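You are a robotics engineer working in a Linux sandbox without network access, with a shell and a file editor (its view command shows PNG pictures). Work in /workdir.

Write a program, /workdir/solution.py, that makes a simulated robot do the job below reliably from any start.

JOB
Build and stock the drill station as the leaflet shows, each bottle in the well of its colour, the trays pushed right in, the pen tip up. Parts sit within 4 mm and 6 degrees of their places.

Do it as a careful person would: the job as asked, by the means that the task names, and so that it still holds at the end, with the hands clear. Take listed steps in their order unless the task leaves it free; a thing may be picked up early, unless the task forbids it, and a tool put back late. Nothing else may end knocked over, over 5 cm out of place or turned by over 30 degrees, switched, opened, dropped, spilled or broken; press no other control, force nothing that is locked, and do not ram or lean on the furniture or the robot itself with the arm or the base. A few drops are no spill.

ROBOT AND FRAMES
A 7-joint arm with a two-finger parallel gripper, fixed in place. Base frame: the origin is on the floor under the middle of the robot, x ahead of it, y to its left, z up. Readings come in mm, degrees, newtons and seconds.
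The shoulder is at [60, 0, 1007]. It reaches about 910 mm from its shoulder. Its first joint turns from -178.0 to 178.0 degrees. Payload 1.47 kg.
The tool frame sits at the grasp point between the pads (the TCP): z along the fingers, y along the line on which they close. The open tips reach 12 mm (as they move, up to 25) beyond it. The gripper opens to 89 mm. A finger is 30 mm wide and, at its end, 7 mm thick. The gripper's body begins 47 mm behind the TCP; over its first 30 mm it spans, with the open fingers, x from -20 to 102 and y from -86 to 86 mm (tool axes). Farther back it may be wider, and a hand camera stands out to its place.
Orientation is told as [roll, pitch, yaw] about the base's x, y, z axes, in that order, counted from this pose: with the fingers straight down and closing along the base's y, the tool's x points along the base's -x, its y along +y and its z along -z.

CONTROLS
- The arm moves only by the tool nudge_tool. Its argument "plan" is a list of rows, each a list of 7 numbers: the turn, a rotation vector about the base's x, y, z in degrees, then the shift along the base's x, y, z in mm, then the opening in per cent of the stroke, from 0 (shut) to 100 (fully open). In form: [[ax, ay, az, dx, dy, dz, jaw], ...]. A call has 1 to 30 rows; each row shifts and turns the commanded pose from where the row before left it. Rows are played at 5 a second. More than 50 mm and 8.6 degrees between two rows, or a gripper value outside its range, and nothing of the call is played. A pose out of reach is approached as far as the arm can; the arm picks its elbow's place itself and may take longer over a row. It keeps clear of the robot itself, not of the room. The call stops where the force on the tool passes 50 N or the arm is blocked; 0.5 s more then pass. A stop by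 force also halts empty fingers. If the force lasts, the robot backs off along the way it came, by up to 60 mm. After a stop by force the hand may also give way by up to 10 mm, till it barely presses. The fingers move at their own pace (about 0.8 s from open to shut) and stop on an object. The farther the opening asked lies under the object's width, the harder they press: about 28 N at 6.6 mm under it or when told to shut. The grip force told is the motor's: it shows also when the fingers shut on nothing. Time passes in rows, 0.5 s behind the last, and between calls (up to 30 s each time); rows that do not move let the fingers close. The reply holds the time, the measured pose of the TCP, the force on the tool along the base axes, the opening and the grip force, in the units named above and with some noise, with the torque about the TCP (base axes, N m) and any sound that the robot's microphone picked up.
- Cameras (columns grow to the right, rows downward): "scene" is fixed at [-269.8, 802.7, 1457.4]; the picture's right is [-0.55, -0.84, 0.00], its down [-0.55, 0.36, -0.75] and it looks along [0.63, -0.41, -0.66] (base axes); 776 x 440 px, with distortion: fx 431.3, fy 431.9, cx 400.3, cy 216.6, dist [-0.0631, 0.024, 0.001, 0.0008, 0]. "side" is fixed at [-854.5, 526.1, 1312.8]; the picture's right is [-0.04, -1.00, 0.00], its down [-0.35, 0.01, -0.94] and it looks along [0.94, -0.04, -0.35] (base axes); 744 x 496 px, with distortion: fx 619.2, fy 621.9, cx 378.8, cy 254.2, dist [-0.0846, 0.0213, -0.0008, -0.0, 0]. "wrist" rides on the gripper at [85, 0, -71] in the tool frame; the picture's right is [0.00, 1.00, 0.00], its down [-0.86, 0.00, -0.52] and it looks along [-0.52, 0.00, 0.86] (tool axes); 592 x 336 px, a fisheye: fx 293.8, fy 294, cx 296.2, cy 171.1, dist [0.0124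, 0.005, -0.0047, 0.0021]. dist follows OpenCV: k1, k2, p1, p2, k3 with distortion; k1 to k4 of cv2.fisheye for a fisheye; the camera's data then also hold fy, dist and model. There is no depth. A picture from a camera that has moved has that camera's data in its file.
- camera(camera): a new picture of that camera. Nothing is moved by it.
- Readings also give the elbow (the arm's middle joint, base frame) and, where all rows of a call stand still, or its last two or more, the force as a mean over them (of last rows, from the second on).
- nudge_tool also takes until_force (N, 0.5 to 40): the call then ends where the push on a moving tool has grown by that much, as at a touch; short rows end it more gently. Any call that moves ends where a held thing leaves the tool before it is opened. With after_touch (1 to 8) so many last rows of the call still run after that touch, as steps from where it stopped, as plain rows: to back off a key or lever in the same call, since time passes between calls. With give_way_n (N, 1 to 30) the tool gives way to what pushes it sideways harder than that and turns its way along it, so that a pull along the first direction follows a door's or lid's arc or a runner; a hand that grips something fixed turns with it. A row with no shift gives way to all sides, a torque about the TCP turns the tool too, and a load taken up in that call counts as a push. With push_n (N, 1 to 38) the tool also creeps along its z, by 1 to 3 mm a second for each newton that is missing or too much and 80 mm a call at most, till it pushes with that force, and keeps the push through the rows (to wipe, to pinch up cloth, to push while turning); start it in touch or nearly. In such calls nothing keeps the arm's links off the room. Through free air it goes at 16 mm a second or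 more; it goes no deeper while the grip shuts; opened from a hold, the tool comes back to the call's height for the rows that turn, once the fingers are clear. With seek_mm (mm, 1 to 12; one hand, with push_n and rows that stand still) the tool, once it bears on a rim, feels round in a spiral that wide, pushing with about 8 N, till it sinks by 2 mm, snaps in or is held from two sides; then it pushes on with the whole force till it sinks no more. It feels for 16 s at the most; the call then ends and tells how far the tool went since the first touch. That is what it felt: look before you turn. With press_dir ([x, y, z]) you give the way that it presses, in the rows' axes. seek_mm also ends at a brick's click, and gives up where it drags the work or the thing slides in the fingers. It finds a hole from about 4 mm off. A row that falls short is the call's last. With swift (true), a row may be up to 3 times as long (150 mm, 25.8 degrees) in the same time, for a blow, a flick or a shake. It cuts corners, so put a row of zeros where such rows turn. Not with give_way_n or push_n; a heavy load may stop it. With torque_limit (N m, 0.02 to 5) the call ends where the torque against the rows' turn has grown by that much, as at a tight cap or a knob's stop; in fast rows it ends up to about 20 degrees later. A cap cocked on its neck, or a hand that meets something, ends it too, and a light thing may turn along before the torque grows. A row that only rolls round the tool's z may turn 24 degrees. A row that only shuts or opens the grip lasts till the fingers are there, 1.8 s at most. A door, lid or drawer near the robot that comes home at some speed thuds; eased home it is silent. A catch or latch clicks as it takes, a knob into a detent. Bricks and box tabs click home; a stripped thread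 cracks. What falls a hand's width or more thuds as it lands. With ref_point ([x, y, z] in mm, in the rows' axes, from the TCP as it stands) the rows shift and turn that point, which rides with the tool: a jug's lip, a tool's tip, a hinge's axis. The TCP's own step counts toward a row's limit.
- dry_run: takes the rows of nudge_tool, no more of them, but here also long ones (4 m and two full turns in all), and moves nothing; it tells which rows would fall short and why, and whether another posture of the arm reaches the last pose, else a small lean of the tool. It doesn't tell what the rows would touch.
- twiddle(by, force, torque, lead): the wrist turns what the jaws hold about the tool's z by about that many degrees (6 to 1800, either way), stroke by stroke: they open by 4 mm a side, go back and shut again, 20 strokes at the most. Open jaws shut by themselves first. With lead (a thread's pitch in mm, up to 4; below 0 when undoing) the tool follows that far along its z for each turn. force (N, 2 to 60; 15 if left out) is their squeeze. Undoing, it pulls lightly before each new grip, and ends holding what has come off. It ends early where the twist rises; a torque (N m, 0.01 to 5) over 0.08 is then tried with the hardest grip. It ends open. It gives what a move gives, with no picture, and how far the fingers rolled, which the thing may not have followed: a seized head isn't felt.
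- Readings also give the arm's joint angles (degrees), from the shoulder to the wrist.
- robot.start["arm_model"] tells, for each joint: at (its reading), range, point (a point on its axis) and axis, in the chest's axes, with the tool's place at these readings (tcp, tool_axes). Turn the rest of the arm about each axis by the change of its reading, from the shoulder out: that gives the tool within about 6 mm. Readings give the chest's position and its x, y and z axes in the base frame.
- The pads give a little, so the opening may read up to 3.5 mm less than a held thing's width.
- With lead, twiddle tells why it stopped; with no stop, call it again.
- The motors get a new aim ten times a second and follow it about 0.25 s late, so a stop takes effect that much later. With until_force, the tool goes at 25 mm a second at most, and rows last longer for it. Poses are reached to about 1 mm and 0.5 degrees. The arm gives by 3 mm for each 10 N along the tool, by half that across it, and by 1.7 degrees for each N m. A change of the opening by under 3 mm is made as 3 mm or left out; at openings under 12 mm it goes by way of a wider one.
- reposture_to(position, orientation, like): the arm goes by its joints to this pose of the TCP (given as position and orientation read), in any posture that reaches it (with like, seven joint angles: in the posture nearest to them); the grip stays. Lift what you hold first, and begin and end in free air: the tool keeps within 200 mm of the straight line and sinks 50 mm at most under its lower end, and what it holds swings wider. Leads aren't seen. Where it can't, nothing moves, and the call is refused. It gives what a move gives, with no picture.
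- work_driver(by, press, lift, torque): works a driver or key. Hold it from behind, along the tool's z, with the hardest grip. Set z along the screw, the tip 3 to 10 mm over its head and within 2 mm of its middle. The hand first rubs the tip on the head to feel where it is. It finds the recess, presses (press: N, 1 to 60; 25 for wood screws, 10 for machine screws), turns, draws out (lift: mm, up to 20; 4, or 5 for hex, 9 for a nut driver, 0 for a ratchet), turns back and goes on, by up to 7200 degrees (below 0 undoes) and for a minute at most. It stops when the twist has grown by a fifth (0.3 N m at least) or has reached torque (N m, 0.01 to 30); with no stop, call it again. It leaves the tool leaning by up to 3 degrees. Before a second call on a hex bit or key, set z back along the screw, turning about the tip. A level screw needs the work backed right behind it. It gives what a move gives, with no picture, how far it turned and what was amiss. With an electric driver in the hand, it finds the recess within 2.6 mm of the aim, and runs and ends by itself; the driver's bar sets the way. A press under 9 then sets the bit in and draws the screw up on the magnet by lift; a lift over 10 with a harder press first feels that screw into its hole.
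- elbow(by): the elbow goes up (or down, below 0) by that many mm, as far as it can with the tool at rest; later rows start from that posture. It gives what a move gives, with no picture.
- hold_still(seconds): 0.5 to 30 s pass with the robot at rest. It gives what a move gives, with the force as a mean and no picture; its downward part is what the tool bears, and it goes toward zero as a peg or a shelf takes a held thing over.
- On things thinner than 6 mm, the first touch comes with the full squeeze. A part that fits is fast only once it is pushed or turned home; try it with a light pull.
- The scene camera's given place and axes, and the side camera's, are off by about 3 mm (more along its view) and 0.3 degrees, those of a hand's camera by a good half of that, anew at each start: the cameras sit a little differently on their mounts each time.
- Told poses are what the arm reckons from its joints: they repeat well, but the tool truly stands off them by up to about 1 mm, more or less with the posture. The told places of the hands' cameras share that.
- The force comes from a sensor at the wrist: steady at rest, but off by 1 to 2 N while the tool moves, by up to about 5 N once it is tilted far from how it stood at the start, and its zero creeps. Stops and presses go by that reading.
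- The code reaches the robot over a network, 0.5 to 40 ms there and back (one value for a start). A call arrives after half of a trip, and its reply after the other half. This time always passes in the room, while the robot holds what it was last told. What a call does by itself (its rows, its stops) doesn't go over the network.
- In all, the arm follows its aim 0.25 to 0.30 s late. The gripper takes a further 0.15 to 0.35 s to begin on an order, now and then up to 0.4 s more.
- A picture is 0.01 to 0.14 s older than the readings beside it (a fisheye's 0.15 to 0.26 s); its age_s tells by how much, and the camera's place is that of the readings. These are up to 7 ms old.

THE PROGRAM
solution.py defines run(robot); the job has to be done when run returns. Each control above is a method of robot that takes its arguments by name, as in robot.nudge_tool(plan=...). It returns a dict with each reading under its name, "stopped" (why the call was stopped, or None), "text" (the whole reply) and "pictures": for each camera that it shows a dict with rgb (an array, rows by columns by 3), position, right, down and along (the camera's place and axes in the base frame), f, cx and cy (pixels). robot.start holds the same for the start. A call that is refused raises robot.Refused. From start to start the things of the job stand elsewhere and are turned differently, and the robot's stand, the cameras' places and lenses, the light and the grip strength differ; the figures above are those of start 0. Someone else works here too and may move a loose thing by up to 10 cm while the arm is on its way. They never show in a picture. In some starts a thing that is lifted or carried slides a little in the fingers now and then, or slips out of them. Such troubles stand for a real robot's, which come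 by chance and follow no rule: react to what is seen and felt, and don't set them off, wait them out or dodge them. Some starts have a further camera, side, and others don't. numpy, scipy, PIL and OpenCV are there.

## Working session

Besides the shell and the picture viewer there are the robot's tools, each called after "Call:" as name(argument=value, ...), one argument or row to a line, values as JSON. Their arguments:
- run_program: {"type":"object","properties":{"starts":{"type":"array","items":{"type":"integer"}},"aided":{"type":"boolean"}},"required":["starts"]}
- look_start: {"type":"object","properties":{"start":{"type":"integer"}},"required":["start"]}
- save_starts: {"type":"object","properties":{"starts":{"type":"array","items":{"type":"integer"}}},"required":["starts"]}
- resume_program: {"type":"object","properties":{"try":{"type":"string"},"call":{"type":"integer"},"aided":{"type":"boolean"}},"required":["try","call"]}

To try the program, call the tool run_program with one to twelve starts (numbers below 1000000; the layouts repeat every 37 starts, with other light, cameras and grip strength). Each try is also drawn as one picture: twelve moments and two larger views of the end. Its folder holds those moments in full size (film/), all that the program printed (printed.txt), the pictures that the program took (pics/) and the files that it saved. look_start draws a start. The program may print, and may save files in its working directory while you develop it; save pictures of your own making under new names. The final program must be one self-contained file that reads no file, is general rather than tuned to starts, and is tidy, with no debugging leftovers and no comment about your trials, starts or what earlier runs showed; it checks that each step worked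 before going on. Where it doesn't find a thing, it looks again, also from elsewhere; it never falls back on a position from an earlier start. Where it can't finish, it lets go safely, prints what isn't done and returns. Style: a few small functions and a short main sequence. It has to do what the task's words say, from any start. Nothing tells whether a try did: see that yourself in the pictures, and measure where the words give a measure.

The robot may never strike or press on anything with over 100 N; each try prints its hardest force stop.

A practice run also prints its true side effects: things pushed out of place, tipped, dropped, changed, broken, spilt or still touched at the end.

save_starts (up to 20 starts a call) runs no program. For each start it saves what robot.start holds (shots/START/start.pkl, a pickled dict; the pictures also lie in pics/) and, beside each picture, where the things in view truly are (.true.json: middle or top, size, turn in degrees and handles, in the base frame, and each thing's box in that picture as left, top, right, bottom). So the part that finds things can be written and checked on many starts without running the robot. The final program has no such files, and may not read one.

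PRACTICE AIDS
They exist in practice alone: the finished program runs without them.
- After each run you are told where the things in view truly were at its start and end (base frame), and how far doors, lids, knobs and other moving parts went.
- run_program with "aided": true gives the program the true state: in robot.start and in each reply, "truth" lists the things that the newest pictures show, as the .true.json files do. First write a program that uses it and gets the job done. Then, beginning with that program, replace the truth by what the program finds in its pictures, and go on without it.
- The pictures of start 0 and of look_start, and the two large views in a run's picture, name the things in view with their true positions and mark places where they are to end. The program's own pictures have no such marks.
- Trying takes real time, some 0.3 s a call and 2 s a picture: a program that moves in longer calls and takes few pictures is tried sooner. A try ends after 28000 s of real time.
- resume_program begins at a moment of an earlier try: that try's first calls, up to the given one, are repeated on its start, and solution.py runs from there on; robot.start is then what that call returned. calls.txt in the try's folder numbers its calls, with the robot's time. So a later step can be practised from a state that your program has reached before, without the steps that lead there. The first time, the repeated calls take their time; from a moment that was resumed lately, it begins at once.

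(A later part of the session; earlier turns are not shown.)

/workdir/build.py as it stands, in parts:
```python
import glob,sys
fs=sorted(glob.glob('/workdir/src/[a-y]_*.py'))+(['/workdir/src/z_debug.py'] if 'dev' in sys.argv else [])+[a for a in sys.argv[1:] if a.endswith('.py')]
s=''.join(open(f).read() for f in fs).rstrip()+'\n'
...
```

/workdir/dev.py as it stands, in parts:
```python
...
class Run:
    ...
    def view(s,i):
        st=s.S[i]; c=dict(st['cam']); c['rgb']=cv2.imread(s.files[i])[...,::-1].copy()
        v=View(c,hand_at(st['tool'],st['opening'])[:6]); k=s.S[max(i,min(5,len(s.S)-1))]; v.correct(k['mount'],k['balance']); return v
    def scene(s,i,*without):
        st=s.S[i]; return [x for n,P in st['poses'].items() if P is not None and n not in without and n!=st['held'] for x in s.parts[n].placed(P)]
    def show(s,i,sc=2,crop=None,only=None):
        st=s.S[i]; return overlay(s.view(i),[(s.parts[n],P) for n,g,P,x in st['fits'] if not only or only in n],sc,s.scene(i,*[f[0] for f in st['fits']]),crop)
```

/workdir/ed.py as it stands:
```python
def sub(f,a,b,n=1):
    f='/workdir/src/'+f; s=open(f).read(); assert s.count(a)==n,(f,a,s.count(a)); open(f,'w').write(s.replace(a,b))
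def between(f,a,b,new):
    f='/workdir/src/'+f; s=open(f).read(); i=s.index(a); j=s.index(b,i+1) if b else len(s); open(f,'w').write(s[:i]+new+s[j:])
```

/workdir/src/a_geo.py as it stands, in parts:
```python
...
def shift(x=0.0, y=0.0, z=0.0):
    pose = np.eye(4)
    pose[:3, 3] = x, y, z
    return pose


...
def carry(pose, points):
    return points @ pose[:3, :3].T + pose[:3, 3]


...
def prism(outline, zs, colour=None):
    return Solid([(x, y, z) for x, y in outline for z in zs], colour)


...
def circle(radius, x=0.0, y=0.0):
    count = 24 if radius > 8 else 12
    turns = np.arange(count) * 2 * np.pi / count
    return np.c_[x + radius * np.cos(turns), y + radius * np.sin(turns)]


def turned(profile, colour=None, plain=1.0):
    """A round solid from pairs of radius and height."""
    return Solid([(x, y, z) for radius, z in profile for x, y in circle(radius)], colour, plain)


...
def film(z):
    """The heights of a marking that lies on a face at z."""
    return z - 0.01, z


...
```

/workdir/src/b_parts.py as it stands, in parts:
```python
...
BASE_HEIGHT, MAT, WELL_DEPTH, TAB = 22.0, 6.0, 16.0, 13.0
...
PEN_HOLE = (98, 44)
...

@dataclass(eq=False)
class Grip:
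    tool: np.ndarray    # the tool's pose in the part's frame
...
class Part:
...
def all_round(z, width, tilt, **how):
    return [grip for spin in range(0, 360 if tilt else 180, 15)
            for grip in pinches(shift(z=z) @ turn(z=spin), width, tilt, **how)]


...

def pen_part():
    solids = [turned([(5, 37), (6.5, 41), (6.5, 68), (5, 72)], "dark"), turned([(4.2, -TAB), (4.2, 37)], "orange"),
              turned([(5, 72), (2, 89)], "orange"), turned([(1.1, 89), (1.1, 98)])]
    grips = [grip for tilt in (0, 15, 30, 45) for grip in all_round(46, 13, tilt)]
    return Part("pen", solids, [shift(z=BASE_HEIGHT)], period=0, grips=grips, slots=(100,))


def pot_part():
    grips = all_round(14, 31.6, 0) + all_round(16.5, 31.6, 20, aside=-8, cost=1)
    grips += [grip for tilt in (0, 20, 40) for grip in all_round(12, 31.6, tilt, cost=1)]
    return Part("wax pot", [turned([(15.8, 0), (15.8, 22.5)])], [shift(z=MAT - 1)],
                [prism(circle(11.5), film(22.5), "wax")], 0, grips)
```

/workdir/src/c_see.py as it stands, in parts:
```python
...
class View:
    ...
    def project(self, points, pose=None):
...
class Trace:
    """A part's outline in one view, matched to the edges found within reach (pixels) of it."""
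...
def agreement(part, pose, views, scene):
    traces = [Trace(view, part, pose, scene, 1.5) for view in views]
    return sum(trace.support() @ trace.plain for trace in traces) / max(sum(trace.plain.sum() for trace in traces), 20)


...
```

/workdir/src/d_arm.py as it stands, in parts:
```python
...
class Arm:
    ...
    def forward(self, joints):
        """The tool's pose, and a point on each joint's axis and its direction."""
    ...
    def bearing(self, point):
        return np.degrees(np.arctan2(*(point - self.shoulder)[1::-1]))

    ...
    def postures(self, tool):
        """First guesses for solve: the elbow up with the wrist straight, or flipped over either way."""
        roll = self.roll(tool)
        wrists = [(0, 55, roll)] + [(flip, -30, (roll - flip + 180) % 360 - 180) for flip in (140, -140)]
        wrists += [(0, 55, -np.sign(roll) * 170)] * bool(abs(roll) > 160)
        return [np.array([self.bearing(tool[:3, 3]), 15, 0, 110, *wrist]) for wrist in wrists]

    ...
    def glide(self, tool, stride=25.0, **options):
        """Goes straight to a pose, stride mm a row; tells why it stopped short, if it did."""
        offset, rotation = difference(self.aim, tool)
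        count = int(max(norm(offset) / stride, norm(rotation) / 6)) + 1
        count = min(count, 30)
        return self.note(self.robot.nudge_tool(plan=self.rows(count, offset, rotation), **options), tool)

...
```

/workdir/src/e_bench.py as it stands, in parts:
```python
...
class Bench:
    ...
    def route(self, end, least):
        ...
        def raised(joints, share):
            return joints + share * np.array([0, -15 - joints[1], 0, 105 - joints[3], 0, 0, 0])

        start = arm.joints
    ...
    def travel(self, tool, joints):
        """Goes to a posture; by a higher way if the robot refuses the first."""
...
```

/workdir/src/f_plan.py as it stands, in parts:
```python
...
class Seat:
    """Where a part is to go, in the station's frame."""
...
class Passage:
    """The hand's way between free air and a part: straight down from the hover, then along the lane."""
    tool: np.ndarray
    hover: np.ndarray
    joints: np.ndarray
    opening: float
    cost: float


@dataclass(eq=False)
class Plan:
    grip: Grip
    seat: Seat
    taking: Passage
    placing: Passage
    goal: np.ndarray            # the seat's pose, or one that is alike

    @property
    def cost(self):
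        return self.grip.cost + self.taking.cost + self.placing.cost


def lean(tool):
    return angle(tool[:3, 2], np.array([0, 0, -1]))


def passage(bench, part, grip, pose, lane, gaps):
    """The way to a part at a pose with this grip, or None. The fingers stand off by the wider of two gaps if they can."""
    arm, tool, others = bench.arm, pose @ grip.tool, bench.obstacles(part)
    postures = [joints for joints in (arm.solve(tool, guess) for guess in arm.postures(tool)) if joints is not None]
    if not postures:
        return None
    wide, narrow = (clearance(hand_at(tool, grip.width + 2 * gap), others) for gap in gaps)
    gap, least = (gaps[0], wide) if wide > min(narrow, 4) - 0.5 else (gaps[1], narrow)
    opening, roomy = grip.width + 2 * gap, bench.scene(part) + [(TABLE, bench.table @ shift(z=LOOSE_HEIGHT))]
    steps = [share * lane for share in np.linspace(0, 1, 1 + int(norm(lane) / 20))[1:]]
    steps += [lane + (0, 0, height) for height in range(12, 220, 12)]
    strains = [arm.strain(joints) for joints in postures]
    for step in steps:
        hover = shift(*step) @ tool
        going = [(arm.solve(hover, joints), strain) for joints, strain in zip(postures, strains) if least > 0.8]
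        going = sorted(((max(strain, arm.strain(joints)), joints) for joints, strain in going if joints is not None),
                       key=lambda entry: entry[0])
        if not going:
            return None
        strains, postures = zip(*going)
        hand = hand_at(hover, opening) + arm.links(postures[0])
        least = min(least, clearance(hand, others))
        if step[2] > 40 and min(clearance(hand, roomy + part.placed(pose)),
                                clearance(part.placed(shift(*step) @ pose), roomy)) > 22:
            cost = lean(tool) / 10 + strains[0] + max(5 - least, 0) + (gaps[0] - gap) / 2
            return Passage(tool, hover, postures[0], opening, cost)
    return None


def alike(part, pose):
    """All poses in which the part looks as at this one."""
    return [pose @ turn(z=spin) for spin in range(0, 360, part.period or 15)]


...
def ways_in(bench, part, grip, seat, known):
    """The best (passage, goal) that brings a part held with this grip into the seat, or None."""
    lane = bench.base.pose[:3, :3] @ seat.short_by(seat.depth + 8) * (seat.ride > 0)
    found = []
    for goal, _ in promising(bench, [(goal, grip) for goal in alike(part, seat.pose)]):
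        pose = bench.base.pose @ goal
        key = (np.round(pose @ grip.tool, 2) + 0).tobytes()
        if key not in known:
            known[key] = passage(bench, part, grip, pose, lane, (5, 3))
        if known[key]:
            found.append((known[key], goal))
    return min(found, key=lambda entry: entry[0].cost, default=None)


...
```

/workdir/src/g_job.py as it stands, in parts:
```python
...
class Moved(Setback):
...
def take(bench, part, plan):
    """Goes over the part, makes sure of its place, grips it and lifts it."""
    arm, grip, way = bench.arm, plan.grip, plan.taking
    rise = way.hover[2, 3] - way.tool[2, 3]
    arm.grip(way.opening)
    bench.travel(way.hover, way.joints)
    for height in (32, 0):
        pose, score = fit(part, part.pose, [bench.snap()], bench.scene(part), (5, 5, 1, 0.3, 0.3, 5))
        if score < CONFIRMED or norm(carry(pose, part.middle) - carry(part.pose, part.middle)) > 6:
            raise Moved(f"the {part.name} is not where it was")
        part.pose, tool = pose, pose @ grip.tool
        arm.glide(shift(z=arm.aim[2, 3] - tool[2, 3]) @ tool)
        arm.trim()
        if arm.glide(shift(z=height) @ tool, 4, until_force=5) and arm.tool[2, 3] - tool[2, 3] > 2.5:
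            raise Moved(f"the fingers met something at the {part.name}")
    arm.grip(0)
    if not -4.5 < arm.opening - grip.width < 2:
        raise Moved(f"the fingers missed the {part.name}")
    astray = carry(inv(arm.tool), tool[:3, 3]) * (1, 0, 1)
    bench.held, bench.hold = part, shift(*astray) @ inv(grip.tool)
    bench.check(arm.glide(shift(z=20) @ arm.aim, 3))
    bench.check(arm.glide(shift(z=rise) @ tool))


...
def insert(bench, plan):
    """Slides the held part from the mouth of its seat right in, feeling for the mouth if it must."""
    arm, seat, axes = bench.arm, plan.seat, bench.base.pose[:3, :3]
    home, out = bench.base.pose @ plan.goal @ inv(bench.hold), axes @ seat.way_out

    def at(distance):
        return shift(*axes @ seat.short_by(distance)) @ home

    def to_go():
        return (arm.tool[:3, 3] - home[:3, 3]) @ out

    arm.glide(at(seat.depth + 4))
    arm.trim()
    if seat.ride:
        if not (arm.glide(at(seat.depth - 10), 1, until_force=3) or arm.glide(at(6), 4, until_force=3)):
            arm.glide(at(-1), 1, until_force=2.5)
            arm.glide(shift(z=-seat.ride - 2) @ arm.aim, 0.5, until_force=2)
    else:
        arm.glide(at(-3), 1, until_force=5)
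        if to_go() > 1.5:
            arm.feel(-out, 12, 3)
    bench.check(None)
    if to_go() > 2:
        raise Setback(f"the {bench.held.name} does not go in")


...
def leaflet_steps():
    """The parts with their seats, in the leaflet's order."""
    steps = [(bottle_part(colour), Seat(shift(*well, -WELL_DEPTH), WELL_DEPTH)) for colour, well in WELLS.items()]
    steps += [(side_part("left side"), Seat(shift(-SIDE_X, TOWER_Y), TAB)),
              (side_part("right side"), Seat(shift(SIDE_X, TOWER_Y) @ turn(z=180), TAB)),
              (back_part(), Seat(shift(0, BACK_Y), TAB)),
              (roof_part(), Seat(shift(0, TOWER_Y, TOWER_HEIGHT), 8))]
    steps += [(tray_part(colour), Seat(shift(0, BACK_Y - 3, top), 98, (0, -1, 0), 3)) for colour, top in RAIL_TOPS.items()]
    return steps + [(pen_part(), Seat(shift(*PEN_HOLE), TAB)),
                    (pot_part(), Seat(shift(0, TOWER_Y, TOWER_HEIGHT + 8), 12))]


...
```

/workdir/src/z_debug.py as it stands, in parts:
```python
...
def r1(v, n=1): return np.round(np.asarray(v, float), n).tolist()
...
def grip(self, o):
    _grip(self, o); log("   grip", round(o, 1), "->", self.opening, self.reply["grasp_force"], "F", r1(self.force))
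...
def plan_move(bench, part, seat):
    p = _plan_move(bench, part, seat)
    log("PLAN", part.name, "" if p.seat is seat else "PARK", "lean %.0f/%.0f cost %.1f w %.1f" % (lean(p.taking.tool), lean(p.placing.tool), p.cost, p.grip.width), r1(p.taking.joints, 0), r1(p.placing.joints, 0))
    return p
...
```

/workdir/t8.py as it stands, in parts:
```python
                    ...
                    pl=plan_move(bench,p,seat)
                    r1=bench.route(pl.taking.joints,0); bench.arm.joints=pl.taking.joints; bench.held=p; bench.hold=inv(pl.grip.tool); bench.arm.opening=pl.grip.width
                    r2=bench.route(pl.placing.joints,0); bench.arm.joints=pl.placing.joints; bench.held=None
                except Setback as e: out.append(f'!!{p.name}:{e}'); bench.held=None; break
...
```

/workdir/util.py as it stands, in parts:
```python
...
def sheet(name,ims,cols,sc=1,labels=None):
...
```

Call:
run_program(
  starts=[0,26],
  aided=true,
)

```text
start 0: the program ran to its end; ended at 481 s after 269 calls; force stops 0; side effects: station wax is still touched; picture: runs/014_start0/film.png
truly, at the start (base frame, mm): station base middle [447.0, 462.0, 751.0], turned -40.0 degrees; railed tower side middle [642.0, 334.0, 806.0], turned -45.0 degrees; railed tower side middle [684.0, 291.0, 806.0], turned -45.0 degrees; tower back middle [732.0, 244.0, 801.0], turned -45.0 degrees; tower roof middle [503.0, 152.0, 756.0], turned -132.0 degrees; blue tower tray middle [301.0, 622.0, 752.0], turned -51.0 degrees; pink tower tray middle [125.0, 593.0, 752.0], turned -51.0 degrees; yellow tower tray middle [308.0, 731.0, 752.0], turned -50.0 degrees; teal tower tray middle [180.0, 524.0, 752.0], turned -51.0 degrees; red drill bottle middle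 [92.0, 666.0, 771.0], turned 132.0 degrees; orange drill bottle middle [652.0, 91.0, 771.0], turned -45.0 degrees; yellow drill bottle middle [213.0, 766.0, 771.0], turned -51.0 degrees; green drill bottle middle [608.0, 134.0, 771.0], turned -45.0 degrees; teal drill bottle middle [49.0, 635.0, 771.0], turned -51.0 degrees; blue drill bottle middle [783.0, 134.0, 754.0], turned 52.0 degrees; purple drill bottle middle [654.0, 180.0, 771.0], turned -45.0 degrees
truly, at the end (base frame, mm): station base middle [447.0, 462.0, 751.0], turned -40.0 degrees; railed tower side middle [419.0, 475.0, 806.0], turned -40.0 degrees; railed tower side middle [465.0, 437.0, 806.0], turned 140.0 degrees; tower back middle [477.0, 498.0, 802.0], turned -40.0 degrees; tower roof middle [441.0, 456.0, 866.0], turned 140.0 degrees; blue tower tray middle [436.0, 449.0, 779.0], turned -40.0 degrees; pink tower tray middle [437.0, 450.0, 800.0], turned -40.0 degrees; yellow tower tray middle [437.0, 450.0, 821.0], turned -40.0 degrees; teal tower tray middle [436.0, 450.0, 842.0], turned -40.0 degrees; red drill bottle middle [92.0, 666.0, 771.0], turned 132.0 degrees; orange drill bottle middle [652.0, 91.0, 771.0], turned -45.0 degrees; yellow drill bottle middle [213.0, 766.0, 771.0], turned -51.0 degrees; green drill bottle middle [608.0, 134.0, 771.0], turned -45.0 degrees; teal drill bottle middle [49.0, 635.0, 771.0], turned -51.0 degrees; blue drill bottle middle [783.0, 134.0, 754.0], turned 52.0 degrees; purple drill bottle middle [654.0, 180.0, 771.0], turned -45.0 degrees
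the wax pot does not go in
not done: wax pot

start 26: the program ran to its end; ended at 268 s after 129 calls; force stops 0; side effects: station tray blue is still touched; picture: runs/014_start26/film.png
truly, at the start (base frame, mm): station base middle [455.0, 2.0, 751.0], turned -88.0 degrees; railed tower side middle [540.0, -218.0, 806.0], turned -90.0 degrees; railed tower side middle [540.0, -278.0, 806.0], turned -90.0 degrees; tower back middle [540.0, -345.0, 801.0], turned -90.0 degrees; tower roof middle [405.0, -243.0, 756.0], turned -90.0 degrees; blue tower tray middle [529.0, 220.0, 752.0], turned 87.0 degrees; pink tower tray middle [358.0, 306.0, 752.0], turned -85.0 degrees; yellow tower tray middle [513.0, 320.0, 752.0], turned -85.0 degrees; teal tower tray middle [366.0, 218.0, 752.0], turned -85.0 degrees; red drill bottle middle [388.0, 415.0, 771.0], turned 83.0 degrees; orange drill bottle middle [370.0, -364.0, 771.0], turned -79.0 degrees; yellow drill bottle middle [546.0, 423.0, 771.0], turned 153.0 degrees; green drill bottle middle [320.0, -307.0, 771.0], turned 11.0 degrees; teal drill bottle middle [318.0, 383.0, 771.0], turned -85.0 degrees; blue drill bottle middle [478.0, -457.0, 754.0], turned 3.0 degrees; purple drill bottle middle [473.0, -341.0, 771.0], turned -61.0 degrees
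truly, at the end (base frame, mm): station base middle [455.0, 2.0, 751.0], turned -88.0 degrees; railed tower side middle [446.0, 31.0, 806.0], turned -88.0 degrees; railed tower side middle [448.0, -29.0, 806.0], turned 92.0 degrees; tower back middle [500.0, 3.0, 801.0], turned -88.0 degrees; tower roof middle [447.0, 1.0, 866.0], turned 92.0 degrees; blue tower tray middle [528.0, 220.0, 836.0], turned 86.0 degrees; pink tower tray middle [358.0, 306.0, 752.0], turned -85.0 degrees; yellow tower tray middle [513.0, 320.0, 752.0], turned -85.0 degrees; teal tower tray middle [366.0, 218.0, 752.0], turned -85.0 degrees; red drill bottle middle [388.0, 415.0, 771.0], turned 83.0 degrees; orange drill bottle middle [370.0, -364.0, 771.0], turned -79.0 degrees; yellow drill bottle middle [546.0, 423.0, 771.0], turned 153.0 degrees; green drill bottle middle [320.0, -307.0, 771.0], turned 11.0 degrees; teal drill bottle middle [318.0, 383.0, 771.0], turned -85.0 degrees; blue drill bottle middle [478.0, -457.0, 754.0], turned 3.0 degrees; purple drill bottle middle [473.0, -341.0, 771.0], turned -61.0 degrees
no free way
not done: blue tray
```

```bash
cd /workdir; awk '/PLAN blue tray/{p=1} /PLAN pink tray/{p=0} /PLAN teal tray/{p=1} p' runs/014_start0/log.txt | grep -v "swing\|END" | sed 's/, /,/g' | cut -c1-330
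```

```text
 226.5 PLAN blue tray  lean 25/25 cost 9.1 w 13.8 [84.0,24.0,-11.0,111.0,-23.0,26.0,55.0] [44.0,-20.0,6.0,154.0,5.0,21.0,-4.0]
 229.8    grip 29.8 -> 30.0 0.1 F [-0.2,-0.3,-0.6]
 232.4  fit take blue tray pic 29 score 0.97 d [-0.7,-0.3,0.3] [0.0,-0.0,0.2]
 233.8    glide [-225.4,-28.0,98.2] err [0.1,0.6,-0.3] [0.1,-0.1,-0.1] F [0.0,-0.5,-0.2] w 30.0 J-23,55  
 237.0    glide [-225.7,-28.7,45.8] err [-0.1,-0.1,-0.9] [0.1,-0.1,0.0] F [-0.1,-0.5,0.0] w 30.0 J-25,59 5 
 237.0  fit take blue tray pic 30 score 0.95 d [0.2,0.0,0.0] [0.0,-0.0,0.1]
 238.4    glide [-225.5,-28.7,46.1] err [-0.2,-0.1,-0.6] [0.1,-0.0,-0.1] F [-0.2,-0.5,0.0] w 30.0 J-25,59  
 240.6    glide [-225.5,-28.1,14.5] err [-0.2,0.5,-0.2] [0.2,-0.0,-0.1] F [0.2,-0.4,0.2] w 30.0 J-26,61 5 
 242.0    grip 0 -> 14.1 27.7 F [-0.1,-0.4,0.3]
 244.0    glide [-225.7,-28.8,34.3] err [-0.4,-0.2,-0.4] [0.1,-0.0,-0.1] F [-0.1,-0.5,-0.6] w 14.1 J-26,59  
 245.2    glide [-225.2,-28.7,98.6] err [0.1,-0.1,-0.1] [0.1,-0.1,-0.2] F [0.6,0.3,-0.8] w 14.1 J-23,55  
 248.1  fit regauge blue tray pic 31 score 0.91 d [0.3,0.6,-0.2] [-0.0,-0.0,0.1]
 248.1  fit track_base base pic 31 score 0.98 d [0.4,-0.2,-0.0] [0.0,-0.0,0.2]
 249.5    glide [-1.1,-181.8,163.2] err [-0.7,0.4,-0.3] [-0.0,0.0,-0.3] F [-0.1,-0.3,-0.4] w 14.1 J5,-4  
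 255.1    glide [-0.4,-182.1,43.3] err [-0.1,0.2,0.0] [-0.1,0.1,-0.3] F [-0.2,-0.5,-0.5] w 14.1 J6,-5 6 
 255.1  fit regauge blue tray pic 32 score 0.94 d [0.3,-0.7,0.1] [0.0,-0.1,0.1]
 255.1  fit track_base base pic 32 score 0.80 d [0.2,-0.5,0.1] [-0.0,-0.0,0.0]
 256.5    glide [-1.1,-177.6,43.0] err [-0.4,-0.1,-0.2] [-0.1,-0.0,-0.2] F [-0.1,-0.7,-0.5] w 14.1 J6,-5  
 260.1    glide [-0.2,-163.1,43.2] err [0.5,0.4,0.0] [0.0,-0.0,-0.2] F [-0.2,-0.5,-0.6] w 14.1 J6,-5 3 
 264.9    glide [-0.8,-81.5,43.1] err [-0.1,0.0,-0.1] [0.0,-0.0,-0.1] F [0.1,-0.7,0.0] w 14.1 J5,-4 3 
 266.9    glide [-0.6,-74.6,42.5] err [0.2,-0.1,-0.7] [-0.1,-0.0,-0.2] F [-0.6,-1.1,-0.6] w 14.1 J5,-4 2.5 
 268.9    glide [-0.5,-75.0,41.6] err [0.2,-0.5,3.4] [0.1,-0.0,-0.1] F [-0.5,-0.8,0.5] w 14.1 J5,-4 2 STOP 7
 270.1    grip 19.8 -> 20.1 0.0 F [-0.2,-0.6,0.0]
 271.6    glide [-0.7,-99.8,41.3] err [-0.2,0.2,-0.3] [0.0,0.0,0.0] F [-0.2,-0.7,-0.4] w 20.1 J5,-4  
 273.5    glide [-0.4,-159.9,164.4] err [0.1,0.0,-0.2] [-0.0,-0.1,-0.0] F [-0.1,-0.6,-0.2] w 20.1 J-1,1  
 273.5  fit sits blue tray pic 33 score 0.73 d [0.3,1.7,0.1] [-0.2,-0.0,0.0]
 366.9 PLAN teal tray  lean 15/15 cost 7.7 w 13.8 [89.0,7.0,-6.0,131.0,-19.0,32.0,60.0] [50.0,-15.0,0.0,147.0,0.0,33.0,-1.0]
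 369.8    grip 29.8 -> 30.0 0.1 F [-0.1,-0.4,-0.2]
 371.8  fit take teal tray pic 44 score 1.00 d [-0.9,-0.2,0.7] [0.0,-0.0,0.1]
 373.2    glide [-257.3,-179.9,96.9] err [-0.3,0.4,0.2] [-0.2,-0.1,0.2] F [0.0,-0.2,0.1] w 30.0 J-18,60  
 376.4    glide [-257.4,-180.1,46.1] err [-0.4,0.2,0.7] [-0.3,-0.1,0.1] F [-0.3,-0.2,-0.3] w 30.0 J-22,64 5 
 376.4  fit take teal tray pic 45 score 1.00 d [-0.1,-0.5,0.1] [0.0,-0.0,-0.0]
 377.8    glide [-257.5,-180.1,46.1] err [-0.4,0.7,0.7] [-0.2,-0.0,0.2] F [-0.3,-0.1,-0.3] w 30.0 J-22,64  
 381.6    glide [-257.5,-180.9,13.1] err [-0.4,-0.1,-0.4] [-0.0,-0.1,-0.0] F [-0.2,0.3,-0.1] w 30.0 J-26,68 5 
 383.0    grip 0 -> 14.1 27.8 F [-0.3,0.3,0.0]
 385.0    glide [-256.5,-181.2,33.7] err [0.6,-0.4,0.2] [-0.0,-0.1,-0.0] F [0.0,-0.2,-0.8] w 14.1 J-24,66  
 386.2    glide [-257.1,-181.1,97.4] err [0.0,-0.2,-0.1] [-0.0,-0.1,-0.0] F [0.0,-0.1,-0.9] w 14.1 J-19,60  
 389.2  fit regauge teal tray pic 46 score 0.98 d [0.1,0.6,0.1] [0.3,-0.0,0.1]
 389.2  fit track_base base pic 46 score 0.97 d [-0.1,0.1,-0.0] [0.0,-0.0,-0.0]
 390.6    glide [-0.5,-183.2,153.5] err [-0.3,0.4,0.1] [0.2,-0.0,0.2] F [-0.3,-0.2,-0.8] w 14.1 J0,-1  
 393.2    glide [-0.5,-183.4,105.3] err [-0.3,0.2,0.0] [0.2,-0.0,0.2] F [0.0,-0.4,-0.5] w 14.1 J1,-1 6 
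 393.2  fit regauge teal tray pic 47 score 0.99 d [0.2,-0.2,0.4] [0.1,-0.0,0.0]
 393.2  fit track_base base pic 47 score 0.95 d [-0.1,0.0,0.0] [0.0,-0.0,0.0]
 394.6    glide [-0.8,-179.8,105.5] err [-0.3,-0.6,0.4] [-0.2,-0.2,0.2] F [-0.3,-0.2,-0.4] w 14.1 J0,-1  
 400.4    glide [-2.0,-164.8,104.9] err [-1.5,0.5,-0.2] [0.0,0.1,-0.1] F [0.3,-0.4,-0.7] w 14.1 J0,0 3 
 405.2    glide [-0.9,-83.3,105.0] err [-0.5,-0.0,-0.1] [0.0,0.1,-0.0] F [0.1,-0.2,-0.2] w 14.1 J0,0 3 
 407.2    glide [-1.4,-76.2,104.9] err [-0.9,0.1,-0.2] [0.0,0.1,-0.1] F [0.2,-0.7,-0.5] w 14.1 J0,0 2.5 
 409.4    glide [-1.3,-76.3,103.0] err [-0.8,-0.0,2.9] [0.4,0.0,-0.1] F [-0.1,-0.7,0.5] w 14.1 J0,0 2 STOP 8
 410.6    grip 23.8 -> 23.9 0.0 F [-0.1,-0.4,0.0]
 412.0    glide [-2.1,-101.4,103.6] err [-0.8,-0.1,0.6] [-0.4,-0.1,-0.0] F [0.0,-0.2,-0.3] w 23.9 J0,0  
 413.4    glide [-1.9,-161.6,153.5] err [-0.7,-0.2,-0.5] [-0.4,-0.1,-0.0] F [0.4,-0.6,0.0] w 23.9 J1,0  
 413.4  fit sits teal tray pic 48 score 0.62 d [-0.7,1.1,-0.0] [-0.0,-0.0,-0.0]
 413.4 PLAN pen  lean 15/15 cost 5.4 w 13.0 [15.0,47.0,0.0,62.0,0.0,57.0,-2.0] [35.0,32.0,3.0,84.0,14.0,56.0,-65.0]
 416.0    grip 29 -> 28.9 0.1 F [0.0,-0.2,-0.1]
 419.2  fit take pen pic 49 score 0.73 d [-0.3,-0.3,-0.1] [0.0,0.0,-0.1]
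 421.4    glide [414.6,2.4,154.7] err [0.0,-0.1,0.4] [-0.1,0.2,0.3] F [-0.1,-0.3,-0.3] w 28.9 J0,-2  
 424.8    glide [414.8,2.3,101.9] err [0.3,-0.2,-0.4] [-0.1,0.2,0.3] F [0.0,0.0,0.1] w 28.9 J0,-2 5 
 424.8  fit take pen pic 50 score 0.66 d [-0.0,-0.6,0.0] [0.0,0.0,-0.0]
 426.2    glide [414.9,2.3,102.4] err [0.4,0.5,0.1] [-0.1,0.2,0.3] F [0.0,0.0,0.1] w 28.9 J0,-2  
 428.4    glide [414.6,1.7,69.8] err [0.1,-0.1,-0.5] [-0.1,0.2,0.3] F [-0.2,-0.3,-0.1] w 28.9 J0,-2 5 
 429.8    grip 0 -> 13.7 28.0 F [0.2,-0.2,-0.1]
 431.8    glide [414.5,2.0,90.6] err [-0.0,0.2,0.3] [-0.1,0.2,-0.2] F [0.1,-0.4,-0.5] w 13.7 J0,-1  
 433.2    glide [414.4,1.9,154.9] err [-0.1,0.1,0.6] [-0.1,0.2,-0.2] F [0.4,-0.3,-0.3] w 13.7 J0,-1  
 435.2  fit regauge pen pic 51 score 0.74 d [0.8,0.9,-0.2] [0.5,0.7,-0.2]
 435.2  fit track_base base pic 51 score 0.91 d [0.6,0.0,-0.1] [-0.0,-0.0,-0.2]
 436.7    glide [101.4,38.9,154.3] err [-0.1,0.2,0.2] [-0.1,0.1,-0.1] F [0.0,-0.6,-0.3] w 13.7 J11,-63  
 439.9    glide [101.4,38.9,91.2] err [-0.1,0.2,-0.8] [-0.1,0.1,-0.1] F [-0.1,-0.4,-0.2] w 13.7 J12,-65 6 
 439.9  fit regauge pen pic 52 score 0.75 d [-0.3,-0.3,0.3] [0.1,-0.1,0.1]
 439.9  fit track_base base pic 52 score 0.90 d [-0.2,-0.1,-0.0] [-0.0,-0.0,-0.0]
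 441.4    glide [101.4,39.5,87.5] err [-0.4,0.4,-0.2] [-0.0,0.1,0.1] F [0.1,-0.1,-0.3] w 13.7 J12,-65  
 446.1    glide [101.7,39.7,67.0] err [-0.1,0.7,-0.7] [0.1,0.1,0.1] F [-0.4,-0.6,1.6] w 13.7 J12,-65 5 
 447.4    grip 23 -> 23.2 0.1 F [0.2,-0.3,0.0]
 448.8    glide [101.7,38.9,91.5] err [-0.1,-0.1,-1.2] [0.1,0.1,0.1] F [-0.2,-0.3,-0.3] w 23.2 J11,-65  
 449.9    glide [101.8,38.4,150.1] err [-0.1,-0.6,-1.6] [-0.0,0.1,0.1] F [-0.2,-0.1,-0.3] w 23.2 J10,-63  
 449.9  fit sits pen pic 53 score 0.54 d [-0.7,0.8,0.0] [-0.0,-0.1,-0.0]
 449.9 PLAN wax pot  lean 0/0 cost 2.6 w 31.6 [24.0,22.0,0.0,106.0,0.0,53.0,35.0] [50.0,25.0,0.0,86.0,0.0,68.0,30.0]
 452.9    grip 47.6 -> 47.1 0.0 F [-0.2,-0.3,-0.2]
 455.7  fit take wax pot pic 54 score 0.84 d [-1.1,-0.3,0.2] [-0.0,0.0,0.1]
 457.1    glide [243.1,-108.7,107.6] err [0.2,-0.3,0.2] [0.2,0.0,0.2] F [0.0,0.0,-0.3] w 47.1 J0,33  
 460.3    glide [242.8,-108.1,55.3] err [-0.1,0.3,-0.3] [0.2,0.1,0.2] F [-0.2,-0.2,-0.1] w 47.1 J0,33 5 
 460.3  fit take wax pot pic 55 score 0.84 d [0.2,-0.5,0.4] [-0.0,0.0,0.0]
 461.7    glide [243.0,-109.3,55.4] err [-0.1,-0.4,-0.2] [0.2,-0.0,0.2] F [0.0,-0.2,-0.3] w 47.1 J0,33  
 463.9    glide [243.1,-108.9,23.6] err [-0.0,-0.1,-0.4] [0.2,0.1,0.2] F [0.0,-0.1,-0.2] w 47.1 J0,33 5 
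 465.8    grip 0 -> 32.3 28.0 F [0.2,0.0,0.2]
 467.8    glide [243.1,-108.8,43.8] err [0.0,0.1,-0.2] [0.2,0.1,0.2] F [0.0,-0.2,-0.8] w 32.3 J0,33  
 469.0    glide [242.8,-109.3,107.8] err [-0.3,-0.4,-0.2] [0.2,0.1,0.2] F [0.0,-0.1,-0.8] w 32.3 J0,33  
 470.4  fit regauge wax pot pic 56 score 0.90 d [0.5,0.6,1.3] [0.1,-0.1,-0.0]
 470.4  fit track_base base pic 56 score 0.98 d [-0.1,0.0,-0.0] [0.0,-0.0,0.1]
 471.8    glide [-0.1,-8.1,187.8] err [0.3,0.4,-0.3] [0.0,-0.2,-0.2] F [0.0,-0.2,-0.4] w 32.3 J0,30  
 473.6    glide [-0.3,-8.3,158.2] err [0.1,0.1,-0.4] [0.0,-0.2,-0.2] F [-0.1,0.0,-0.6] w 32.3 J0,30 6 
 473.6  fit regauge wax pot pic 57 score 0.88 d [0.7,0.7,1.0] [0.2,-0.2,-0.0]
 473.6  fit track_base base pic 57 score 0.96 d [-0.0,-0.0,0.1] [-0.0,-0.0,0.0]
 475.1    glide [-1.4,-9.0,154.2] err [-0.4,0.1,0.6] [-0.1,0.1,0.2] F [-0.1,-0.2,-0.6] w 32.3 J0,29  
 478.6    glide [-1.2,-8.1,152.7] err [-0.2,0.9,18.1] [-0.1,0.1,-0.3] F [0.7,0.1,0.1] w 32.3 J0,30 5 STOP 7
 481.3    feel [-1.2,-8.7,142.1] F [-0.3,-0.3,0.7] w 32.3 stopped in row 3: it sank and bears again,or is held from two sides; the commanded pose is now the measured one | joints allow a turn about the tool's z of: [170.0,-230.0] / the tool went since the first touch: [-1.2,-0.2,-10.1] / stopped in row 3: it sank and bears again
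 481.3 SETBACK the wax pot does not go in
 481.3 BASE [447.8,461.7,761.2]
```

View /workdir/runs/014_start0/film.png

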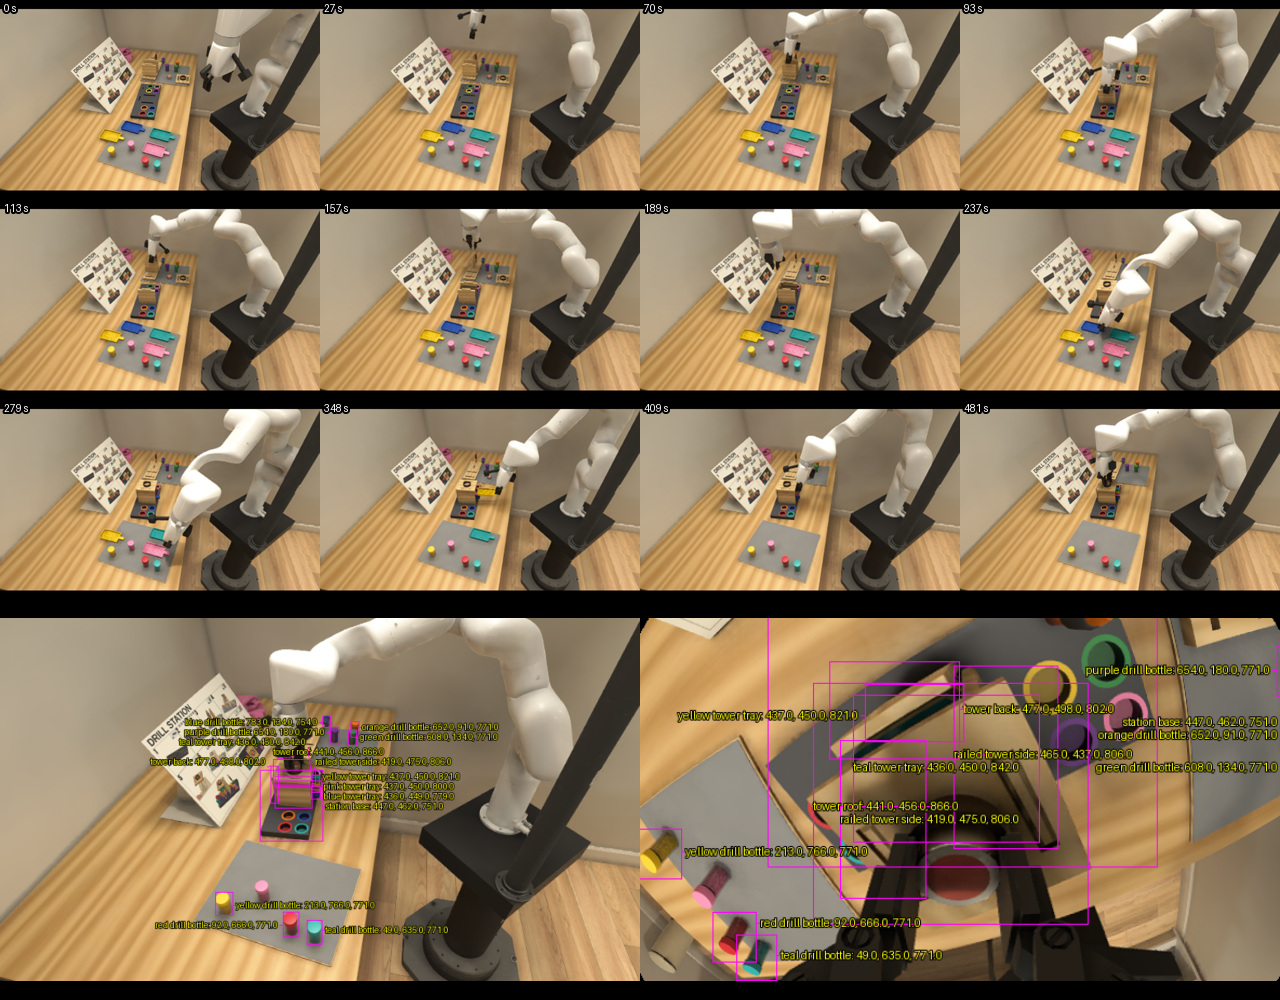

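```bash
cd /workdir; python - <<'E'
from dev import *
R=Run('014_start0'); print(len(R.S),len(R.files))
ims=[R.show(i,3,45,o)[:520,:520] for i,o in ((54,'pot'),(55,'pot'),(56,'pot'),(57,'pot'),(49,'pen'),(50,'pen'),(52,'pen'),(53,'pen'))]
sheet('a',ims,4)
E
```

```text
58 58
```

View /workdir/v/a.png

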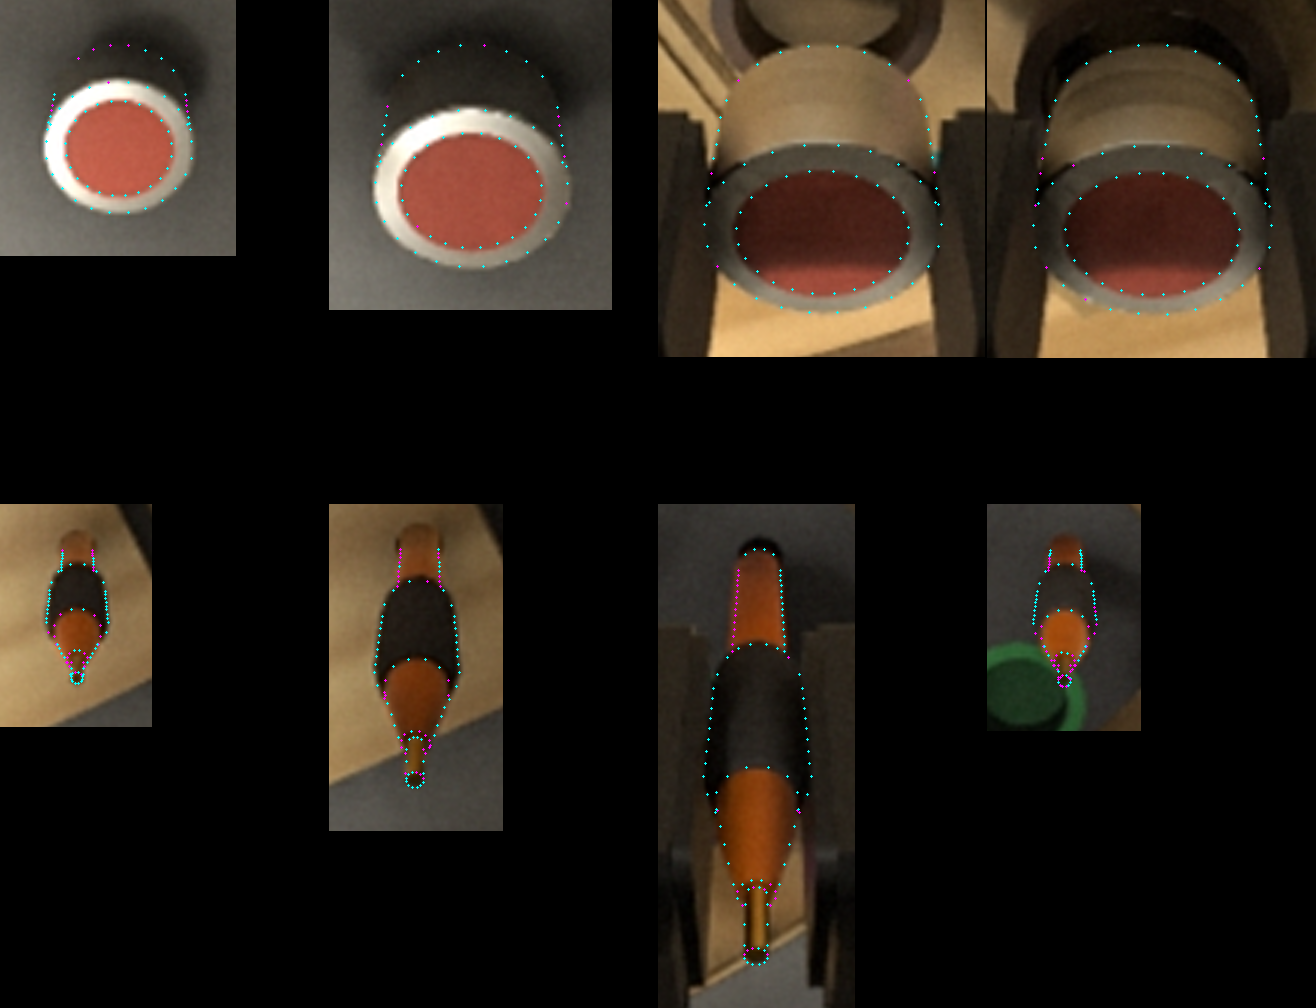

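```bash
cd /workdir; cat > t14.py <<'E'
from dev import *
from scipy.optimize import least_squares
R=Run('014_start0')
def dimfit(make,x0,items,prior=.05):
    # items: list of (view,pose,scene,group); each group has a free xy shift
    x=np.r_[x0,np.zeros(2*len(items))]; n=len(x0)
    for reach in (4,3,2,2,1.5,1.5):
        p=make(x[:n]); T=[Trace(v,p,shift(*x[n+2*k:n+2*k+2])@P,sc,reach) for k,(v,P,sc) in enumerate(items)]
        pcs=p.solids+p.marks; anch=[]
        for t in T:
            A=[]
            for pt,i in zip(t.points,t.index):
                A.append((i,int(np.argmin(norm(pcs[i].corners-pt,axis=1))),int(np.argsort(norm(pcs[i].corners-pt,axis=1))[1])))
            anch.append(A)
        def res(y):
            q=make(y[:n]); qc=q.solids+q.marks; out=[]
            for k,(t,(v,P,sc)) in enumerate(zip(T,items)):
                d=np.array([qc[i].corners[a]-pcs[i].corners[a] for i,a,b in anch[k]])
                mv=v.project(carry(shift(*y[n+2*k:n+2*k+2])@P,t.points+d))-t.pixels
                out.append(((mv*t.outward).sum(1)/t.grain-t.offset)*np.sqrt(t.weight))
            return np.r_[np.concatenate(out),prior*(y[:n]-x0),.3*y[n:]]
        x=least_squares(res,x,loss='cauchy',f_scale=.4,diff_step=None,x_scale=1,max_nfev=6).x
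    print(x[:n].round(2),x[n:].round(1),[round(agreement(make(x[:n]),shift(*x[n+2*k:n+2*k+2])@P,[v],sc),2) for k,(v,P,sc) in enumerate(items)])
def items(name,ids,zs):
    out=[]
    for i,z in zip(ids,zs):
        P=[f for f in R.S[i]['fits'] if f[0]==name][0][2]; P=shift(P[0,3],P[1,3],z(i)); out.append((R.view(i),P,R.scene(i,name)))
    return out
b=761.2
dimfit(lambda x: Part('p',[turned([(x[0],0),(x[0],x[1])])],[],[prism(circle(x[2]),film(x[3]),'wax')]),np.array([16,24,11.5,24.01]),
  items('wax pot',(54,55,56,57),[lambda i:b-16]*2+[lambda i:R.S[i]['tool'][2,3]-39.6]*2))
dimfit(lambda x: Part('p',[turned([(x[0],x[1]),(x[2],x[3]),(x[2],x[4]),(x[0],x[5])],"dark"),turned([(x[6],x[7]),(x[6],x[1])],"orange"),turned([(x[8],x[5]),(x[9],x[10])],"orange"),turned([(x[11],x[10]),(x[11],x[12])])],[]),
  np.array([5,37,6.5,41,68,72,4.2,-13,5,2,89,1.1,98.]),items('pen',(49,50,51,52),[lambda i:b]*2+[lambda i:R.S[i]['tool'][2,3]-69.8]*2))
E
python t14.py
```

```text
[16.18 23.29 11.89 23.76] [ 0.   0.  -0.6  0.1 -1.5 -0.5 -2.5 -0.8] [np.float64(0.86), np.float64(0.88), np.float64(0.91), np.float64(0.95)]
[  5.11  36.89   6.49  40.26  66.53  73.36   4.76 -10.68   5.1    1.37
  90.55   0.89  97.98] [-0.1 -0.1  0.2 -0.   0.2  0.2 -0.1  0.4] [np.float64(0.7), np.float64(0.61), np.float64(0.77), np.float64(0.82)]
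```

```bash
cd /workdir; python - <<'E'
from ed import *
between('b_parts.py','def pen_part():',None,'''def pen_part():
    solids = [turned([(5.1, 37), (6.6, 40.3), (6.6, 66.5), (5.1, 73)], "dark"), turned([(4.6, -10.5), (4.6, 37)], "orange"),
              turned([(5.1, 73), (1.4, 90.5)], "orange"), turned([(0.9, 90.5), (0.9, 98)])]
    grips = [grip for tilt in (0, 15, 30, 45) for grip in all_round(46, 13.4, tilt)]
    return Part("pen", solids, [shift(z=BASE_HEIGHT)], period=0, grips=grips, slots=(100,))


def pot_part():
    grips = all_round(15, 32.4, 0) + all_round(17, 32.4, 20, aside=-8, cost=1)
    grips += [grip for tilt in (0, 20, 40) for grip in all_round(12, 32.4, tilt, cost=1)]
    return Part("wax pot", [turned([(16.2, 0), (16.2, 23.7)])], [shift(z=MAT - 1)],
                [prism(circle(11.9), film(23.7), "wax")], 0, grips)


''')
sub('g_job.py','Seat(shift(*PEN_HOLE), TAB)','Seat(shift(*PEN_HOLE, -2.5), TAB)')
sub('g_job.py','arm.glide(at(-1), 1, until_force=2.5)','arm.glide(at(0.3), 1, until_force=2.5)')
sub('g_job.py','    if to_go() > 2:','    if to_go() > 3.5:')
sub('f_plan.py','''    joints: np.ndarray
    opening: float
    cost: float
''','''    postures: list              # (cost, joints at the hover), the easiest first
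    opening: float
''')
between('f_plan.py','@dataclass(eq=False)\nclass Plan:','def lean','''class Plan:
    """A grip with its two passages; goal is the seat's pose, or one that is alike."""

    def __init__(self, grip, seat, taking, placing, goal):
        self.grip, self.seat, self.taking, self.placing, self.goal = grip, seat, taking, placing, goal
        self.cost, self.start, self.end = min(
            ((grip.cost + first + second + abs(start - end) @ [1, 1, 1, 1, 2, 1, 0.5] / 120, start, end)
             for (first, start), (second, end) in product(taking.postures, placing.postures)), key=lambda entry: entry[0])


''')
sub('f_plan.py','''            cost = lean(tool) / 10 + strains[0] + max(5 - least, 0) + (gaps[0] - gap) / 2
            return Passage(tool, hover, postures[0], opening, cost)''','''            cost = lean(tool) / 10 + max(5 - least, 0) + (gaps[0] - gap) / 2
            return Passage(tool, hover, [(cost + strain, joints) for strain, joints in going], opening)''')
sub('f_plan.py','key=lambda entry: entry[0].cost, default=None)','key=lambda entry: entry[0].postures[0][0], default=None)')
sub('g_job.py','''    arm.grip(way.opening)
    bench.travel(way.hover, way.joints)''','''    arm.grip(way.opening)
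    bench.travel(way.hover, plan.start)''')
sub('g_job.py','bench.travel(way.hover, way.joints)','bench.travel(way.hover, plan.end)')
sub('z_debug.py','r1(p.taking.joints, 0), r1(p.placing.joints, 0)','r1(p.start, 0), r1(p.end, 0)')
sub('e_bench.py','''            return joints + share * np.array([0, -15 - joints[1], 0, 105 - joints[3], 0, 0, 0])
''','''            crane = np.r_[arm.bearing(arm.forward(joints)[1][5]), -5, 0, 80, joints[4:]]
            return joints + share * (crane - joints)
''')
E
sed -i 's/pl.taking.joints/pl.start/g; s/pl.placing.joints/pl.end/g' t8.py
(python t8.py 0 3 1 2 26 9 34 tray > /tmp/a.txt & python t8.py 16 4 5 6 7 8 10 tray > /tmp/b.txt; wait); cat /tmp/a.txt /tmp/b.txt | sed 's/ | \[[^]]*\]//g; s/, /,/g'
```

```text
0 5s blueT 25/25 c11 v12 | pinkT 15/15 c9 v12 | yellowT 15/15 c10 | tealT 15/15 c10 v12
3 5s blueT 25/25 c11 | pinkT 15/15 c9 | yellowT 25/25 c14 | tealT 15/15 c9 v12
1 21s blueT 25/25 c17FfH v21 | pinkT 15/15 c15FfH | yellowT 15/15 c15f v32 | tealT 15/15 c16FfH v41
2 19s blueT 15/15 c16fH v22 | pinkT 15/15 c16FfH | yellowT 15/15 c15FfH | tealT 15/15 c19Ff v42
26 31s !!blue tray:no free way | !!pink tray:no grip leads from where the pink tray is to its place | yellowT 15/15 c16f v12 | tealT 15/15 c17FfH v12
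9 19s blueT 15/15 c16fH v12 | pinkT 15/15 c15FfH v41 | yellowT 15/15 c15f v33 | tealT 15/15 c20f v32
34 14s blueT 15/15 c16FfH v31 | pinkT 15/15 c16FfH v42 | yellowT 15/15 c15f v22 | !!teal tray:no grip leads from where the teal tray is to its place
16 27s blueT 15/15 c17fH v12 | pinkT 15/15 c16FfH | yellowT 25/25 c17FfH | !!teal tray:no free way
4 11s blueT 25/25 c13 | pinkT 15/15 c13 | !!yellow tray:no free way | tealT 15/15 c11 v12
5 10s blueT 15/15 c11H | pinkT 15/15 c10 | !!yellow tray:no free way | tealT 15/15 c12 v12
6 17s blueT 25/25 c16FfH v21 | pinkT 15/15 c15FfH | yellowT 15/15 c15fH v32 | tealT 15/15 c16FfH v41
7 5s blueT 15/15 c12H | pinkT 15/15 c10 | yellowT 15/15 c10 | tealT 15/15 c12H v12
8 4s blueT 25/25 c13H | pinkT 15/15 c11 | yellowT 15/15 c11 | tealT 15/15 c12 v12
10 4s blueT 15/15 c11H v21 | pinkT 15/15 c10 | yellowT 15/15 c10 | tealT 15/15 c12 v12
```

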